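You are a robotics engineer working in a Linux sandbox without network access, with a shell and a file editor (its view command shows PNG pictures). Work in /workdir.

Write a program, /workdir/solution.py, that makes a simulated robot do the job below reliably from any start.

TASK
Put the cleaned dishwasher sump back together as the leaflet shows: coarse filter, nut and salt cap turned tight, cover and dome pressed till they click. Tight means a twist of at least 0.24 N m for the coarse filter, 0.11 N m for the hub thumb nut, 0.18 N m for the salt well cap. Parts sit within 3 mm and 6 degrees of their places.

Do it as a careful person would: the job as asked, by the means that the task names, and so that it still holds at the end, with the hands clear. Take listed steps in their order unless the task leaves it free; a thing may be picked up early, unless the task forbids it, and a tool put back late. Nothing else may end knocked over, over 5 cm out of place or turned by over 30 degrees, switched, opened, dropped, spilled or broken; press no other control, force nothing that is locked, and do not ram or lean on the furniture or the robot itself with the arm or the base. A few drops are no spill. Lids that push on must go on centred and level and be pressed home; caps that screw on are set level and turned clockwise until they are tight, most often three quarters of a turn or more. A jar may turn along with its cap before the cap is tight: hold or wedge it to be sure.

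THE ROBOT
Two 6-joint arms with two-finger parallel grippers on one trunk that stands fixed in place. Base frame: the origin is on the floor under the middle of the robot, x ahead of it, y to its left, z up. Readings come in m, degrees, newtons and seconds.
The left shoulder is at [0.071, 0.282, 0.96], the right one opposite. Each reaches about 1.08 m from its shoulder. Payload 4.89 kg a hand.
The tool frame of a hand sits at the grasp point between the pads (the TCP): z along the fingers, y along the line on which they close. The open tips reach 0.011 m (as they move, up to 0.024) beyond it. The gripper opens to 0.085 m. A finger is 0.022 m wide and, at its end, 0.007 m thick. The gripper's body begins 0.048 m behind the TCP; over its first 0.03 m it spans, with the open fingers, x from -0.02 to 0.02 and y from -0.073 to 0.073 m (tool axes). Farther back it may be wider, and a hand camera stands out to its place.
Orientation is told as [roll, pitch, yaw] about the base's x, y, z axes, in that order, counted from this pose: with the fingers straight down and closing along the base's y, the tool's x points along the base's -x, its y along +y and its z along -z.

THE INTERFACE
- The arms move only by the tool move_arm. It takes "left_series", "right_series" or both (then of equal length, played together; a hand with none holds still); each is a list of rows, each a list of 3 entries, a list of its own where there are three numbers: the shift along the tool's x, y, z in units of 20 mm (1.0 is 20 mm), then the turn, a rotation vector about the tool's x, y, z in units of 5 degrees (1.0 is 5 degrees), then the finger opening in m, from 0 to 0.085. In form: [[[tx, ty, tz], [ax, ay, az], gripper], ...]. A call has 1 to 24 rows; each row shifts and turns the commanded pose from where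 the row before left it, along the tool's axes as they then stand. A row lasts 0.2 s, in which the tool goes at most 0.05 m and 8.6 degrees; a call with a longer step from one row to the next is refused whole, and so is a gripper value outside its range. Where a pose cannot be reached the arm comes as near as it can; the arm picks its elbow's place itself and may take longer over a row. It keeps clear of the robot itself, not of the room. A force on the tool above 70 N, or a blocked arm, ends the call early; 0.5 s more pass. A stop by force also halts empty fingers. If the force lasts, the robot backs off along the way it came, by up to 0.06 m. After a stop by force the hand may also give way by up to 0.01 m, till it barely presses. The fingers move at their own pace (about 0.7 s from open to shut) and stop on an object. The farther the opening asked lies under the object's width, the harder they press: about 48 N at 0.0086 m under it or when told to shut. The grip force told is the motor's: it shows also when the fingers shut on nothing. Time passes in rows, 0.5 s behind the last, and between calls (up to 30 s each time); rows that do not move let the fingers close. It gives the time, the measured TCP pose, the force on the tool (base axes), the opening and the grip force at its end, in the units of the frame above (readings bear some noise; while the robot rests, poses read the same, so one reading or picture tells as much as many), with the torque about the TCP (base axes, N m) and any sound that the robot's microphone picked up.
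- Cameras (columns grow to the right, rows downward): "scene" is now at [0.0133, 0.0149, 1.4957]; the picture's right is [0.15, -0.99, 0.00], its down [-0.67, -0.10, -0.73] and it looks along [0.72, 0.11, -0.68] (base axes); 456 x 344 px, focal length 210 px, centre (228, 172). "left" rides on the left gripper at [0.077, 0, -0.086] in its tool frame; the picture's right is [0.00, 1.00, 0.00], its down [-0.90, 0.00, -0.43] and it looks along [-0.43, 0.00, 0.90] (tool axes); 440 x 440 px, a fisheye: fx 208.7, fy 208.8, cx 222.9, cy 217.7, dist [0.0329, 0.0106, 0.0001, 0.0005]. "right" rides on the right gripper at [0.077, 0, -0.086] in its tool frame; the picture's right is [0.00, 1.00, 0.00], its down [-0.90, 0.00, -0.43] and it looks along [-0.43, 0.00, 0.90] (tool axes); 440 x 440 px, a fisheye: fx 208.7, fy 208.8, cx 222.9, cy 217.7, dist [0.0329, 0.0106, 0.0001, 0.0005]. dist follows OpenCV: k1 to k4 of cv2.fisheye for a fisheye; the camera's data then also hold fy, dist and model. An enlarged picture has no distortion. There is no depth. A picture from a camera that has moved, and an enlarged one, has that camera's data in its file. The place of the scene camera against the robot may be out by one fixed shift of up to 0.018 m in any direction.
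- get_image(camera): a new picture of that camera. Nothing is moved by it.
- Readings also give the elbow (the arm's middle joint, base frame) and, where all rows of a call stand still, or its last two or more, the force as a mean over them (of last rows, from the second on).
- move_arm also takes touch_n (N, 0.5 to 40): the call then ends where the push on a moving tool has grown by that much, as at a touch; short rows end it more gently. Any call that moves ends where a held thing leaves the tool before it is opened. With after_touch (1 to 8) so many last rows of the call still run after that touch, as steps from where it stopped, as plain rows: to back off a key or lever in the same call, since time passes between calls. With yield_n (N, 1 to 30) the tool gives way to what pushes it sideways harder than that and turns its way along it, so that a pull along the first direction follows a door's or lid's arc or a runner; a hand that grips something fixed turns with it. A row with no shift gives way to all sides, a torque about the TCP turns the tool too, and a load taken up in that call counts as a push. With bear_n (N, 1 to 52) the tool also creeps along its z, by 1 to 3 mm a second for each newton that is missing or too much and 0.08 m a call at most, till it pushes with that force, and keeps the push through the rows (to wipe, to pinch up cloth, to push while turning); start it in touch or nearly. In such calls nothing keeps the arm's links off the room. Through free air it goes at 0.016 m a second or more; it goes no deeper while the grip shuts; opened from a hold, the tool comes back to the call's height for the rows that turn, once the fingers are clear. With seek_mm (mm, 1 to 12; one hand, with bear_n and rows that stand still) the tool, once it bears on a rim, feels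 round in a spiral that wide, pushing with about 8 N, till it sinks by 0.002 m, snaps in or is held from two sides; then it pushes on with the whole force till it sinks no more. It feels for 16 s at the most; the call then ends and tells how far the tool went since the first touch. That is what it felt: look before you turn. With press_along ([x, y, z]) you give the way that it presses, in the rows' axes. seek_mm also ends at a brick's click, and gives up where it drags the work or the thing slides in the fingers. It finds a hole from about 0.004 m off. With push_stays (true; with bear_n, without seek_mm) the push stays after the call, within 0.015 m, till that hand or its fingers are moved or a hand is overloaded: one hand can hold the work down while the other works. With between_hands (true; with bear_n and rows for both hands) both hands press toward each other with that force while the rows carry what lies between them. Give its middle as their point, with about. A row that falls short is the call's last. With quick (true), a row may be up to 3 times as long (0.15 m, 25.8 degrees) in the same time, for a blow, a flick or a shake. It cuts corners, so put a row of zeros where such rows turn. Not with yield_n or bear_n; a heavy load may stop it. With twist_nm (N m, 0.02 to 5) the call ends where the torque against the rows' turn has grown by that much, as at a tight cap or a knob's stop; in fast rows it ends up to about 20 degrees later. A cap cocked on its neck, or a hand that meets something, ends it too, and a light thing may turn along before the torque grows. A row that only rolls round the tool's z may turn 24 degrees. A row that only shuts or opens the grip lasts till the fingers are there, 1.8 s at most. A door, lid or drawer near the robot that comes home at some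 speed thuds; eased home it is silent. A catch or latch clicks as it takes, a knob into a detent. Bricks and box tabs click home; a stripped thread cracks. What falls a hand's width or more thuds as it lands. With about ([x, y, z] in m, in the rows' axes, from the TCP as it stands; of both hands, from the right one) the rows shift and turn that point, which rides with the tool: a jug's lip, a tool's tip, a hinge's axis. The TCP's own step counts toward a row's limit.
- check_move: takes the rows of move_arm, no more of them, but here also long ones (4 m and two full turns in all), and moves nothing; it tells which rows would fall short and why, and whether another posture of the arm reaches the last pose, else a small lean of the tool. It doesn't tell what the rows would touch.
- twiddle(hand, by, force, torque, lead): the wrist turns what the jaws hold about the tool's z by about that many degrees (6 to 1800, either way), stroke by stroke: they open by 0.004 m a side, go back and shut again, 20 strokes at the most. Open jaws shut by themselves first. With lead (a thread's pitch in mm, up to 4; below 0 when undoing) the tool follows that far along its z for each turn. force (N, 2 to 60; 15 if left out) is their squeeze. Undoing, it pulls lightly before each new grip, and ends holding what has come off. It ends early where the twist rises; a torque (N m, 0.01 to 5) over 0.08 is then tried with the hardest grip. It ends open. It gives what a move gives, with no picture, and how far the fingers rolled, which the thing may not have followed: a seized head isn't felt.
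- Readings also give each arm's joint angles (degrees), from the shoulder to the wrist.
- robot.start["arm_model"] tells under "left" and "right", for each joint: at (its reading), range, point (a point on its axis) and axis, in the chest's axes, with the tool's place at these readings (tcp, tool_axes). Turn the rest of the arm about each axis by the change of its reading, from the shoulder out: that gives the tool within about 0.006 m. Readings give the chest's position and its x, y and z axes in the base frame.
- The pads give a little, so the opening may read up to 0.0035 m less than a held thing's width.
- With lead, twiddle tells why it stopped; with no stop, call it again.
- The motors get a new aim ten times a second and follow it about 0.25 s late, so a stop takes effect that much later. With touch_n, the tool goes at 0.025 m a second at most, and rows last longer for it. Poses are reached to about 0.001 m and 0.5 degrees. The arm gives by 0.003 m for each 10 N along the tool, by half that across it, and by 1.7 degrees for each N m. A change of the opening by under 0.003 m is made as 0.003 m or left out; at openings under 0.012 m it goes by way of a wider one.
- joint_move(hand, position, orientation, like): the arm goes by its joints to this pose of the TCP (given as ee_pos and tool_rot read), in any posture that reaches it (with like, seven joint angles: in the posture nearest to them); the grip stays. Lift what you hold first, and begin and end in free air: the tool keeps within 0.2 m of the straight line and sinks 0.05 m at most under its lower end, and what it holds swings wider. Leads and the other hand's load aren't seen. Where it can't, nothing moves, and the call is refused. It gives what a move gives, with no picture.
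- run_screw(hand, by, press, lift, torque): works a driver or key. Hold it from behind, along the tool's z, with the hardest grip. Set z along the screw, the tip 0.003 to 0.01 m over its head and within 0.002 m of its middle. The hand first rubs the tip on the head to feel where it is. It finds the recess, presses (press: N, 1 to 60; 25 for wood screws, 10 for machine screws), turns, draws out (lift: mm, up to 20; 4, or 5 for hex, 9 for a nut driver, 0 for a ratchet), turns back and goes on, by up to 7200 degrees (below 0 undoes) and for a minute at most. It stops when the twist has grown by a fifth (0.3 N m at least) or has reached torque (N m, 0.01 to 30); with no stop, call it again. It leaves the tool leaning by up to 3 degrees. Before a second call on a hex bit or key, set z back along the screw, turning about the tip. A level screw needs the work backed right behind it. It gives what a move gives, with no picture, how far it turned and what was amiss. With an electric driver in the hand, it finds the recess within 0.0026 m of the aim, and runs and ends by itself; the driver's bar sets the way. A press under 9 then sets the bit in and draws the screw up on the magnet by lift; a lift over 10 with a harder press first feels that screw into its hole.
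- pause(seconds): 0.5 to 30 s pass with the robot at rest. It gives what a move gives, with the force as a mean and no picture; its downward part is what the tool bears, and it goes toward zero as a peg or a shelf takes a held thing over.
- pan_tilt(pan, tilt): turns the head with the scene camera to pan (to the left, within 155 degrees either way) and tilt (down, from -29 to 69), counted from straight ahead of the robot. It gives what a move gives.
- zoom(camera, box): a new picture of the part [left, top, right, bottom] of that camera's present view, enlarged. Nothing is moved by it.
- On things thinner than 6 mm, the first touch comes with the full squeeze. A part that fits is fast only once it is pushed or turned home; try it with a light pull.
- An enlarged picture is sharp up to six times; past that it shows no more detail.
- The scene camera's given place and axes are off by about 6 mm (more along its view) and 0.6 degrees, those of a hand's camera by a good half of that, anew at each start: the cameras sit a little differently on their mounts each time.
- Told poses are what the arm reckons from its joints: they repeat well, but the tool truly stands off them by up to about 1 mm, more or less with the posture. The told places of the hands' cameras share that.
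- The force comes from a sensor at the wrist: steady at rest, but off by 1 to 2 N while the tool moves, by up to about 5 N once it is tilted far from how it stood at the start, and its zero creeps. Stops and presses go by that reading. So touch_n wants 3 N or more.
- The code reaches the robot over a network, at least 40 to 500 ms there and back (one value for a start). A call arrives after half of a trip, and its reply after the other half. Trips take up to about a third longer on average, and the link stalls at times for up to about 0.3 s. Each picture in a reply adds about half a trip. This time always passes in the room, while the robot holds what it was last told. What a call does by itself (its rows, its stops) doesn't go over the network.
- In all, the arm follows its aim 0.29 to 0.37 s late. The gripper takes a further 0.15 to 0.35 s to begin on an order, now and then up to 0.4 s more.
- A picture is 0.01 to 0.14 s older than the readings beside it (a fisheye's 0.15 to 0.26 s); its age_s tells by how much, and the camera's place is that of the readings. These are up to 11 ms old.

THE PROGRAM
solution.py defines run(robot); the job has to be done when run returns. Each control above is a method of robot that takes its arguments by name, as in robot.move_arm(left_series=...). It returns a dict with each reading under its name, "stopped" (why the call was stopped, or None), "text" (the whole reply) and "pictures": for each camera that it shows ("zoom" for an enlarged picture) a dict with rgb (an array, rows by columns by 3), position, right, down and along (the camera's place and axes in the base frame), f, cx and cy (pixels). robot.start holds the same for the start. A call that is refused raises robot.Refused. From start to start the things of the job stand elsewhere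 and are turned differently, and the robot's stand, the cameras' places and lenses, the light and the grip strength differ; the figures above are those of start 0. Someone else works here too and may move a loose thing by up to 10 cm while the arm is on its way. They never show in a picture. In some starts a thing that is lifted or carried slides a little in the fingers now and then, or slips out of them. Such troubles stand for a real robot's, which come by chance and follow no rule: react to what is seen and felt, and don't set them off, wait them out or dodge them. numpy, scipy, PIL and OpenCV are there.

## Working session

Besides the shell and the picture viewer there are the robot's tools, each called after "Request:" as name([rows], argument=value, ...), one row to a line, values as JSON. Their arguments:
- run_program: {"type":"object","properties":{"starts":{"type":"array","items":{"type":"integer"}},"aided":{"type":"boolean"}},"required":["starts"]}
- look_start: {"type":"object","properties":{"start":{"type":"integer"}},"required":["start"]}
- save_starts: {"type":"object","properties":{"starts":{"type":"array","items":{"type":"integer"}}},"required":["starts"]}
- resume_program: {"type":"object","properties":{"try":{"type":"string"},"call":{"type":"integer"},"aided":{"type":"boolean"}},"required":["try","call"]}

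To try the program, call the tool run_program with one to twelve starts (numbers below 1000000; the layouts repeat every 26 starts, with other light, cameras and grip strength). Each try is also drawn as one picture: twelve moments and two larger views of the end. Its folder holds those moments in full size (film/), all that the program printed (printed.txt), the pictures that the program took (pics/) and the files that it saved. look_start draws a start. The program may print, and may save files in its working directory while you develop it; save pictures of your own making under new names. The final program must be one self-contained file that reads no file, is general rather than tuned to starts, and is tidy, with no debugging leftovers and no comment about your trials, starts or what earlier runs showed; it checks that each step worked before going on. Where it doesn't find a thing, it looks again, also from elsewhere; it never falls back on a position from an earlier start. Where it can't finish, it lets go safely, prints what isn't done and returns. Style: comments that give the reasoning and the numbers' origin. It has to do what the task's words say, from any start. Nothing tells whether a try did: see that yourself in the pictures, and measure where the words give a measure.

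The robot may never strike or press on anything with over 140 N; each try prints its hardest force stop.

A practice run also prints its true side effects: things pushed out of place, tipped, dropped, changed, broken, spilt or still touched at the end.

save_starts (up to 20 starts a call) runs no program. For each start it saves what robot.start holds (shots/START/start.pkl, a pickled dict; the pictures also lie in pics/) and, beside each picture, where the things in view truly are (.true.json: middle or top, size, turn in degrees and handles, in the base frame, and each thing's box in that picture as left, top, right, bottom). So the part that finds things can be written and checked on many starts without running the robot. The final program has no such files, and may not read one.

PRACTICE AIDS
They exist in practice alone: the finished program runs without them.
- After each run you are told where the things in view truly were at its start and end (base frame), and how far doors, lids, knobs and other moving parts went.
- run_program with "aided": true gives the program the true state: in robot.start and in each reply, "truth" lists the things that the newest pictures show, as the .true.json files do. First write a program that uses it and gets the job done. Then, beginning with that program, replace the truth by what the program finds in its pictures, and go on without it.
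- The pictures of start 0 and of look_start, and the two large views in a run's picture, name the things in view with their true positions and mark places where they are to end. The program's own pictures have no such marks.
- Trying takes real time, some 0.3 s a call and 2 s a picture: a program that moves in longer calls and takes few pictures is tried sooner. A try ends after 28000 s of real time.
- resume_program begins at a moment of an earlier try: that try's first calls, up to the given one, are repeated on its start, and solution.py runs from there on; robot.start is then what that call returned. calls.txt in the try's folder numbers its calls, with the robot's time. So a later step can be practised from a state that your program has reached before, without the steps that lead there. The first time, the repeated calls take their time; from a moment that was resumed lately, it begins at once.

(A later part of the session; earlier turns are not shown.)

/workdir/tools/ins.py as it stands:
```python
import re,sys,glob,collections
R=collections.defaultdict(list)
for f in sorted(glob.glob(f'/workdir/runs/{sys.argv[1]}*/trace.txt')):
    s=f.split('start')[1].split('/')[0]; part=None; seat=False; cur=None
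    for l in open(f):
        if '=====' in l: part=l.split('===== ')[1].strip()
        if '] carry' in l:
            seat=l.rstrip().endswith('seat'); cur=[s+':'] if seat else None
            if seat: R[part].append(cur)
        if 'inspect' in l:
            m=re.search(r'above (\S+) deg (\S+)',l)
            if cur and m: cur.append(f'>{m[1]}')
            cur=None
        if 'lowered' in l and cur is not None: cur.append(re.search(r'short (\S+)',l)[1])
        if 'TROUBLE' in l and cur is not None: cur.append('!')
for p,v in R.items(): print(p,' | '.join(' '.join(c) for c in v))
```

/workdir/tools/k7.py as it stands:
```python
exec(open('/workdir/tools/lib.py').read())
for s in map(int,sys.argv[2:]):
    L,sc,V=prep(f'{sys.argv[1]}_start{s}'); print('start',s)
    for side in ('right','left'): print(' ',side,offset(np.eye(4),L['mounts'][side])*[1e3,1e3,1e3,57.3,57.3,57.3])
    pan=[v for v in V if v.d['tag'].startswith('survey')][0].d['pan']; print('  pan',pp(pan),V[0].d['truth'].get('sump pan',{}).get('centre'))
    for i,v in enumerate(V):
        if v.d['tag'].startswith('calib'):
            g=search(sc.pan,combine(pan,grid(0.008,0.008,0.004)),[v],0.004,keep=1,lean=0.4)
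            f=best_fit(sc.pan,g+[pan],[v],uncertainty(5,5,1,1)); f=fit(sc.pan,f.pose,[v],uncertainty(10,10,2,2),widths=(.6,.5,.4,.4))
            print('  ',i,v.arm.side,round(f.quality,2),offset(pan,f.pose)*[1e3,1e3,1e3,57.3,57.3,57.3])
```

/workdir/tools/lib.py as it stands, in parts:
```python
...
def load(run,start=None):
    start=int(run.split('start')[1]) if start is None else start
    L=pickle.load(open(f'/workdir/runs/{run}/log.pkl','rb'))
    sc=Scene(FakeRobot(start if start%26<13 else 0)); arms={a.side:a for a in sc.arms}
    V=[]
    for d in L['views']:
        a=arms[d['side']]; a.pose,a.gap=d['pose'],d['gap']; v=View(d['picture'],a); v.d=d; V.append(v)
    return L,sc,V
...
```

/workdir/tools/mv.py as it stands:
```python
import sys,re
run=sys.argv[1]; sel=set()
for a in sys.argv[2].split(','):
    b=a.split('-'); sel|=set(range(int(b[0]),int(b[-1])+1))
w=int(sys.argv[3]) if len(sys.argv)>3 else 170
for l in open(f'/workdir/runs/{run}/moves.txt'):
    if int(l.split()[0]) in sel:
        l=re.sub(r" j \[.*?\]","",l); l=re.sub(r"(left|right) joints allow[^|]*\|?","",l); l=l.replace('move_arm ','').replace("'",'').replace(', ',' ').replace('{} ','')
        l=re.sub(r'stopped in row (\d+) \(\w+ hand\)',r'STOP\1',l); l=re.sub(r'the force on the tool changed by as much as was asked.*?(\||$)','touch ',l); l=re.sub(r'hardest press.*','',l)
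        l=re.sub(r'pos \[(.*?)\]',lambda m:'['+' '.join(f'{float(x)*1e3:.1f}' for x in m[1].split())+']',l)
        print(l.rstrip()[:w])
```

```bash
cd /workdir; python tools/ins.py 025 | cut -c1-170 | head -90
```

```text
check valve 0: 5.8 7.2 -0.0 >0.4 | 4: 0.4 >0.3 | 5: -0.1 >0.3 | 7: ! | 7: 8.2 9.0 -0.2 >0.3 | 8: 8.0 8.8 -0.1 >0.4 | 9: ! | 9: ! ! | 9: 0.7 >-0.0
pump cover 0: 2.6 >2.4 | 4: 2.2 >2.3 | 5: 2.1 >2.7 | 8: 2.5 >3.1 | 9: 2.2 >1.9
sump sieve 0: 3.8 -0.1 >-0.7 | 4: -0.4 >-0.4 | 5: 5.7 ! >31.8 | 5: ! >4.7 | 5: ! >-4.6 | 5: ! ! | 7: -0.2 >-0.6 | 8: 6.2 2.8 -0.4 >-1.2 | 9: -0.2 >-0.8
fine filter 0: 0.3 >0.1 | 4: 0.1 >-0.1 | 5: 75.6 74.6 64.5 ! 0.6 | 5: 75.4 ! 0.2 | 5: 75.8 75.2 63.4 64.0 60.5 ! 0.5 | 5: 61.4 ! 0.1 | 5: 61.4 ! 0.2 ! | 7: 1.1 >0.3 | 8: 
coarse filter 0: 3.8 >3.2 | 4: 4.0 >3.6 | 5: 46.9 47.1 45.3 46.1 44.4 ! 0.5 | 5: 45.5 49.8 44.2 44.7 42.1 ! | 7: 4.6 >4.0 | 8: 34.0 4.4 >2.9 | 8: ! >37.3 | 8: ! !
feed pipe 0: -0.2 >-0.3 | 4: -0.5 >0.2 | 7: -0.1 >0.6 | 8: 18.7 0.6 >0.3
salt seal 0: 16.0 >10.9 | 4: ! | 4: ! | 4: ! | 4: ! | 4: ! ! | 8: ! | 8: ! | 8: ! | 8: ! | 8: ! !
float 0: 0.2 >0.2 | 4: 0.3 >0.5 | 8: 0.7 >0.6
salt well cap 0: 14.6 14.3 5.9 >5.9 | 4: 7.5 >5.7 | 8: 10.5 7.1 >6.6
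float dome 0: 1.3 >1.2 | 4: 0.9 >1.2 | 8: 2.0 >2.2
bearing ring 0: 30.0 -0.9 >-0.5 | 4: -0.6 >0.1 | 8: ! | 8: 0.2 >0.4
spray arm 0: ! ! | 0: ! 0.6 | 0: 47.9 ! >46.8 | 4: 1.8 >1.3 | 4: ! ! >18.1 | 4: ! ! >0.4 | 4: ! ! >43.3 | 8: 28.7 30.4 1.1 >1.2 | 8: 30.5 23.1 0.6 >0.0 | 8: 28.5 29.0 -0.
hub thumb nut 4: 13.6 13.6 12.5 12.8 12.4 ! | 8: ! | 8: 13.5 12.9 4.6 >0.5 | 8: !
```

```bash
cd /workdir; ls runs/025_start5; sed -n 146,152p runs/025_start5/calls.txt | cut -c1-400; tail -1 runs/025_start0/trace.txt | cut -c1-100; grep -o " c[0-9]*\]" runs/025_start8/trace.txt | tail -1; grep -o " c[0-9]*\]" runs/025_start4/trace.txt | tail -1; python tools/mv.py 025_start8 677-683,405-412 160
```

```text
calls.txt
film
film.png
log.pkl
moves.txt
pics
printed.txt
solution.py
trace.txt
146 365.2 s move_arm
147 366.5 s move_arm
148 367.9 s move_arm
149 370.2 s move_arm
150 371.5 s move_arm
151 372.9 s move_arm
152 374.2 s move_arm

 c245]
 c366]
406 right 2 [765.3 -184.2 798.5] rot [0.0 -0.1 11.4] F [0.4 1.1 0.8] M [-0.2 0.07 0.0] gap 0.0169 0.0
407 right 7 {touch_n: 4} [764.8 -184.4 778.6] rot [0.3 -0.3 11.9] F [0.2 1.3 0.9] M [-0.24 0.05 0.01] gap 0.0169 0.1
408 right 2 [765.4 -183.4 779.4] rot [0.3 -0.3 11.9] F [0.7 1.3 0.9] M [-0.24 0.13 0.0] gap 0.0169 0.0
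409 right 2 [765.4 -184.7 778.5] rot [0.3 -0.3 11.9] F [0.4 0.9 0.8] M [-0.18 0.09 0.01] gap 0.0169 0.1
410 right 2 [765.5 -184.7 778.6] rot [0.3 -0.3 11.9] F [0.4 0.3 0.8] M [-0.09 0.08 0.01] gap 0.0169 0.1
411 right 5 [765.0 -183.3 780.8] rot [0.3 -0.2 11.9] F [-1.8 0.8 5.0] M [-0.21 0.14 0.01] gap 0.0 31.3
412 right 5 [765.0 -183.3 781.0] rot [0.3 -0.3 11.9] F [0.6 1.1 0.0] M [-0.22 0.09 0.01] gap 0.0101 0.1
677 right 7 {touch_n: 4} [740.6 -337.2 776.8] rot [0.0 -15.7 -3.8] F [1.8 -0.2 0.5] M [-0.06 0.32 0.02] gap 0.0425 0.0   stops so far: 2 the hardest at 70 N
678 right 2 [740.5 -337.1 778.1] rot [0.0 -15.7 -3.8] F [1.9 -0.2 0.4] M [-0.05 0.33 0.02] gap 0.0425 0.1   stops so far: 2 the hardest at 70 N
679 right 2 [740.5 -337.2 777.1] rot [0.0 -15.7 -3.8] F [1.4 -0.3 0.9] M [-0.03 0.28 0.03] gap 0.0425 0.1   stops so far: 2 the hardest at 70 N
680 right 2 [740.6 -337.3 778.1] rot [0.0 -15.7 -3.8] F [1.7 -0.1 0.5] M [-0.06 0.3 0.02] gap 0.0425 0.1   stops so far: 2 the hardest at 70 N
681 right 5 [740.9 -336.9 780.2] rot [0.0 -15.8 -3.8] F [0.8 -0.2 5.5] M [-0.02 0.36 0.0] gap 0.0288 0.6   stops so far: 2 the hardest at 70 N
682 right 5 [740.8 -337.0 780.6] rot [0.0 -15.7 -3.8] F [1.7 -0.6 0.8] M [-0.01 0.33 0.02] gap 0.0392 0.0   stops so far: 2 the hardest at 70 N
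683 right 16 {touch_n: 10} [740.3 -337.1 856.4] rot [0.0 -15.7 -3.8] F [2.0 -0.6 0.5] M [0.01 0.36 0.02] gap 0.0392 0.1   stops so far: 2 the hardest at 70 N
```

```bash
cd /workdir; grep -l joint_move dev/*.py runs/*/solution.py runs/*/calls.txt 2>/dev/null | head; cat tools/p1.py; python - <<'E'
import pickle,json
s=pickle.load(open('/workdir/shots/2/start.pkl','rb'))
m=s['arm_model']['left']
print(m.keys() if isinstance(m,dict) else type(m))
for j in m['joints']: print(j)
for k in range(13):
    s=pickle.load(open(f'/workdir/shots/{k}/start.pkl','rb')); print(k,s['left_joint angles'],s['left_ee_pos'],s['right_joint angles'])
E
ls shots
```

```text
exec(open('/workdir/tools/lib.py').read())
def truth_scene(n):
    sc=Scene(FakeRobot(n)); T={}
    for f in glob.glob(f'/workdir/shots/{n}/pics/*.true.json'):
        for x in json.load(open(f))['things']: T[x['name']]=x
    stand={0:(.87,.13),2:(.87,-.07),4:(.82,.13),5:(.867,.096),6:(.82,-.02),9:(.87,.13),10:(.87,.08),11:(.87,.08)}.get(n,(.82,.03))
    b=shift(*stand,.749); sc.screen.pose=b@SCREEN_NEAR; sc.set_board(b); sc.holder.pose=b@shift(.041,-.212)
    t=T['sump pan']; sc.pan.pose=shift(*t['centre'][:2],.749)@turn('z',t['yaw'])@shift(*-sc.pan.shape.middle[:2])
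    for p in sc.parts:
        t=T.get(TN.get(p.name,p.name))
        if t: p.pose=shift(*t['centre'])@turn('z',t['yaw'])@turn('y',t['tilt'])@shift(*-p.shape.middle)
    for a in sc.arms: a.calibrated=True
    return sc
def gdesc(g,part):
    z=g.tool[:3,2]; return f"pitch {angle_between(z,-UP):.0f} w{g.width*1e3:.0f} c{g.cost:.1f} tipz {(g.tool[:3,3]+z*tip_reach(g.width))[2]*1e3:.1f}"
if __name__=='__main__':
  for n in map(int,sys.argv[1:]):
    sc=truth_scene(n); print('== layout',n)
    for p in sc.parts:
        if p.pose is None: print(p.name,'unseen'); p.pose=sc.pan.pose@p.seat; p.seated=True; continue
        G=grasps_of(p); t0=time.time(); out=[]
        for k in range(4):
            try: c=plan_carry(sc,p,G)
            except Trouble as e: out.append(str(e)); break
            out.append(f"{c.arm.side[0]} {c.cost:.1f} {gdesc(G[c.index],p)}"+('' if c.end.entry else f" -> {pp(c.end.pose)}")); p.pose=c.end.pose
            if c.end.entry: break
        p.pose=sc.pan.pose@p.seat; p.seated=True
        print(f"{p.name:14s} n{len(G)} {time.time()-t0:.1f}s",' | '.join(out))
dict_keys(['at', 'range', 'point', 'axis', 'slides', 'tcp', 'tool_axes'])
0
1
10
11
12
2
3
4
5
6
7
8
9Traceback (most recent call last):
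  File "<stdin>", line 5, in <module>
KeyError: 'joints'
```

```bash
cd /workdir; python - <<'E'
import pickle,json
s=pickle.load(open('/workdir/shots/2/start.pkl','rb'))
m=s['arm_model']['left']
print(m['range'])
for k in range(13):
    s=pickle.load(open(f'/workdir/shots/{k}/start.pkl','rb')); print(k,s['left_joint angles'],s['left_ee_pos'],s['right_joint angles'])
E
cat dev/t_room.py | head -30; python tools/k7.py 025 7 5 2>&1 | tail -30
```

```text
[[-170.0, 170.0], [-95.0, 112.0], [0.0, 0.0], [2.0, 164.0], [-66.0, 273.0], [-170.0, 170.0], [-175.0, 175.0]]
0 [-4.5, 6.2, 0.0, 97.0, 103.2, 89.9, -4.6] [0.5969, 0.3278, 1.0511] [19.0, 9.8, 0.0, 82.6, 92.4, 90.0, 19.0]
1 [12.9, 3.5, 0.0, 92.8, 96.3, 90.0, 12.9] [0.5327, 0.1741, 1.0989] [6.2, 5.8, 0.0, 102.1, 107.9, 90.0, 6.2]
2 [-21.0, -29.7, 0.0, 130.9, 101.2, 90.0, -21.0] [0.3641, 0.393, 1.0112] [-11.9, 17.2, 0.0, 89.5, 106.7, 90.0, -11.8]
3 [20.0, -18.7, 0.0, 113.2, 94.4, 89.9, 19.9] [0.3467, 0.1724, 1.09] [3.7, 6.9, 0.0, 91.9, 98.7, 90.0, 3.8]
4 [-12.0, 11.2, 0.0, 86.5, 97.7, 90.0, -12.1] [0.6467, 0.4077, 1.0827] [17.2, 14.5, 0.0, 79.4, 93.8, 90.0, 17.3]
5 [6.3, -2.3, 0.0, 104.0, 101.6, 90.0, 6.4] [0.5088, 0.2352, 1.0633] [11.3, 2.3, 0.0, 97.9, 100.1, 90.0, 11.3]
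6 [-148.5, -78.2, 0.0, 42.0, -36.2, 90.0, -148.6] [0.5973, 0.2478, 1.1207] [-4.0, 17.0, 0.0, 88.5, 105.5, 90.0, -3.9]
7 [4.2, -3.9, 0.0, 108.2, 104.3, 90.0, 4.1] [0.5001, 0.2529, 1.0455] [13.9, 6.7, 0.0, 100.8, 107.6, 90.0, 13.8]
8 [3.4, -4.5, 0.0, 109.6, 105.1, 90.0, 3.3] [0.4964, 0.26, 1.0393] [6.5, -1.6, 0.0, 106.5, 104.9, 90.0, 6.5]
9 [-10.4, 0.0, 0.0, 97.5, 97.5, 90.0, -10.4] [0.5648, 0.3762, 1.0919] [20.0, 12.3, 0.0, 90.8, 103.2, 90.0, 20.1]
10 [1.0, 14.9, 0.0, 83.0, 97.9, 90.0, 0.9] [0.6552, 0.2757, 1.0754] [12.7, 4.7, 0.0, 100.5, 105.3, 90.0, 12.7]
11 [4.5, -19.6, 0.0, 113.2, 93.5, 90.0, 4.4] [0.3968, 0.2591, 1.0934] [2.9, 14.7, 0.0, 86.7, 101.5, 90.0, 2.9]
12 [2.8, -5.2, 0.0, 109.7, 104.4, 90.0, 2.8] [0.4942, 0.2651, 1.0433] [1.7, 9.9, 0.0, 98.5, 108.3, 90.0, 1.7]
def run(robot):
    sc=Scene(Spy(robot)); P=[]
    try:
        TAG[0]='first'; sc.find_board_and_pan(); arm=sc.arms[0]
        TAG[0]='cal'; sc.calibrate(arm,6); say(arm.side,offset(np.eye(4),arm.mount)*1e3,arm.cast,'pan',pp(sc.pan.pose))
        corner=sc.room[3].pose[:3,3]
        TAG[0]='room'
        for eye in ([0.62,0.05,1.15],[0.75,0.1,1.35],[0.45,-0.05,1.4],[0.4,0.05,1.1],[0.8,0.3,1.25]):
            z=unit(corner+[-0.03,0,0.03]-np.array(eye)); x=unit(np.cross(z,UP)); base=frame(np.stack([x,np.cross(z,x),z],1),eye)
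            tools=combine(base,turn('y',np.array([0,-20,20,-35,35])),turn('x',np.array([-15,-30,0,-45])),turn('z',np.arange(0,360,20)),inverse(arm.camera_in_tool))
            q,ok=arm.linkage.solve(tools,arm.posture); ok&=arm.travel_room(q)>=0
            done=False
            for i in np.flatnonzero(ok)[:6]:
                way=find_path(arm.joints,q[i],lambda j:(arm.travel_room(j)>=0)&(np.abs(np.abs(j[:,4])-90)<70),60)
                if way is None: continue
                poses=[]
                for a,b in zip([arm.joints]+way,way): poses+=list(arm.linkage.tool(joint_steps(a,b,4)))
                if arm.follow(poses,rest=4): continue
                arm.zoom(corner,0.1); arm.zoom(corner+[-0.1,0.05,0.1],0.45); done=True; break
            say(eye,done,ok.sum())
        for pan,t in ((65,10),(110,10),(-70,30),(-120,20)):
            try:
                robot.pan_tilt(pan=pan,tilt=t); P.append(robot.get_image(camera='scene')['pictures']['scene'])
            except Exception as e: say(e)
        pickle.dump(P,open('head.pkl','wb'))
    except Exception: say(traceback.format_exc())
    finally: dump(sc)
   2 right 0.72 [-1.98 -0.73  1.4  -0.71  0.38 -0.46]
   3 right 0.79 [-0.3  -0.13  0.4  -0.24  0.05 -0.3 ]
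   4 right 0.79 [-0.54  0.86  0.24  0.17 -0.25 -0.36]
   5 right 0.76 [-0.06  0.13 -0.06 -0.04 -0.11 -0.21]
   6 right 0.7 [-1.11 -0.02  0.22 -0.27 -0.17 -0.3 ]
   7 right 0.8 [-0.14  0.38 -0.14  0.11 -0.22 -0.28]
   11 left 0.62 [-2.36 -0.67  1.72 -0.35  0.7   0.1 ]
   12 left 0.8 [-0.01 -0.79 -0.48 -0.07  0.66 -0.13]
   13 left 0.7 [ 0.43 -0.44  0.26 -0.2  -0.61 -0.22]
   14 left 0.59 [ 0.06 -0.27  2.32 -0.3  -0.15  0.04]
   15 left 0.74 [-0.62  0.57 -0.84 -0.14  0.2   0.29]
   16 left 0.61 [ 0.75 -0.98  0.01 -0.18  0.4   0.13]
start 5
  right [-0.82  2.55 -3.21  0.09  0.46  0.19]
  left [ 0.9   1.19  0.21 -0.12  0.25 -0.22]
  pan [881.62  97.57 748.51] yaw -90.15 tilt 0.00 [0.894, 0.097, 0.812]
   2 right 0.63 [-2.42 -2.2   4.35 -0.41  0.47 -0.01]
   3 right 0.78 [-1.38 -1.45  2.28 -0.08  0.03  0.1 ]
   4 right 0.66 [-0.59 -1.72  1.56 -0.08 -0.12  0.1 ]
   5 right 0.63 [-0.55 -1.27  1.47  0.04 -0.35  0.07]
   6 right 0.64 [-2.56 -1.73  2.28 -0.22  0.28  0.05]
   7 right 0.67 [-1.05 -1.23  1.48  0.09 -0.03  0.21]
   8 right 0.61 [-0.93 -2.    2.46 -0.38  0.07  0.14]
   12 left 0.62 [-0.78 -0.4   1.81 -0.55  0.56 -0.08]
   13 left 0.76 [ 0.52 -0.06  0.31 -0.18 -0.23  0.08]
   14 left 0.68 [ 0.28 -0.37  0.83  0.19 -0.02  0.02]
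   15 left 0.61 [-0.32  0.14  1.33 -0.08 -0.02 -0.04]
   16 left 0.69 [ 0.15  0.05  0.21 -0.08  0.1   0.09]
   17 left 0.56 [ 0.02  0.93  0.17 -0.01  0.14 -0.18]
   18 left 0.65 [-0.49  0.24 -3.21  0.25  0.37  0.18]
```

```bash
cd /workdir; ls runs/025_start8/pics | wc -l; ls runs/025_start8/pics | sed -n '1,8p;200,206p'; du -sh runs/025_start8/pics runs/025_start8/log.pkl runs; df -h /workdir | tail -1; free -m; python - <<'E'
import pickle
L=pickle.load(open('/workdir/runs/025_start9/log.pkl','rb'))
print(len(L['views']),[v['picture']['rgb'].shape for v in L['views'][:30:4]], L['views'][0]['picture'].keys())
E
cat runs/025_start8/printed.txt | head
```

```text
436
000_left.json
000_left.png
000_right.json
000_right.png
000_scene.json
000_scene.png
002_zoom.json
002_zoom.png
439_zoom.png
442_zoom.json
442_zoom.png
444_zoom.json
444_zoom.png
446_zoom.json
446_zoom.png
58M	runs/025_start8/pics
120M	runs/025_start8/log.pkl
2.0G	runs
/dev/vda        252G  3.6G   78G   5% /
               total        used        free      shared  buff/cache   available
Mem:            3984         340        3387          13         486        3644
Swap:              0           0           0
73 [(440, 440, 3), (440, 440, 3), (440, 440, 3), (440, 440, 3), (440, 440, 3), (440, 440, 3), (440, 440, 3), (440, 440, 3)] dict_keys(['position', 'right', 'down', 'along', 'f', 'cx', 'cy', 'age_s', 'rgb'])
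FAILED coarse filter
FAILED salt seal
FAILED
```

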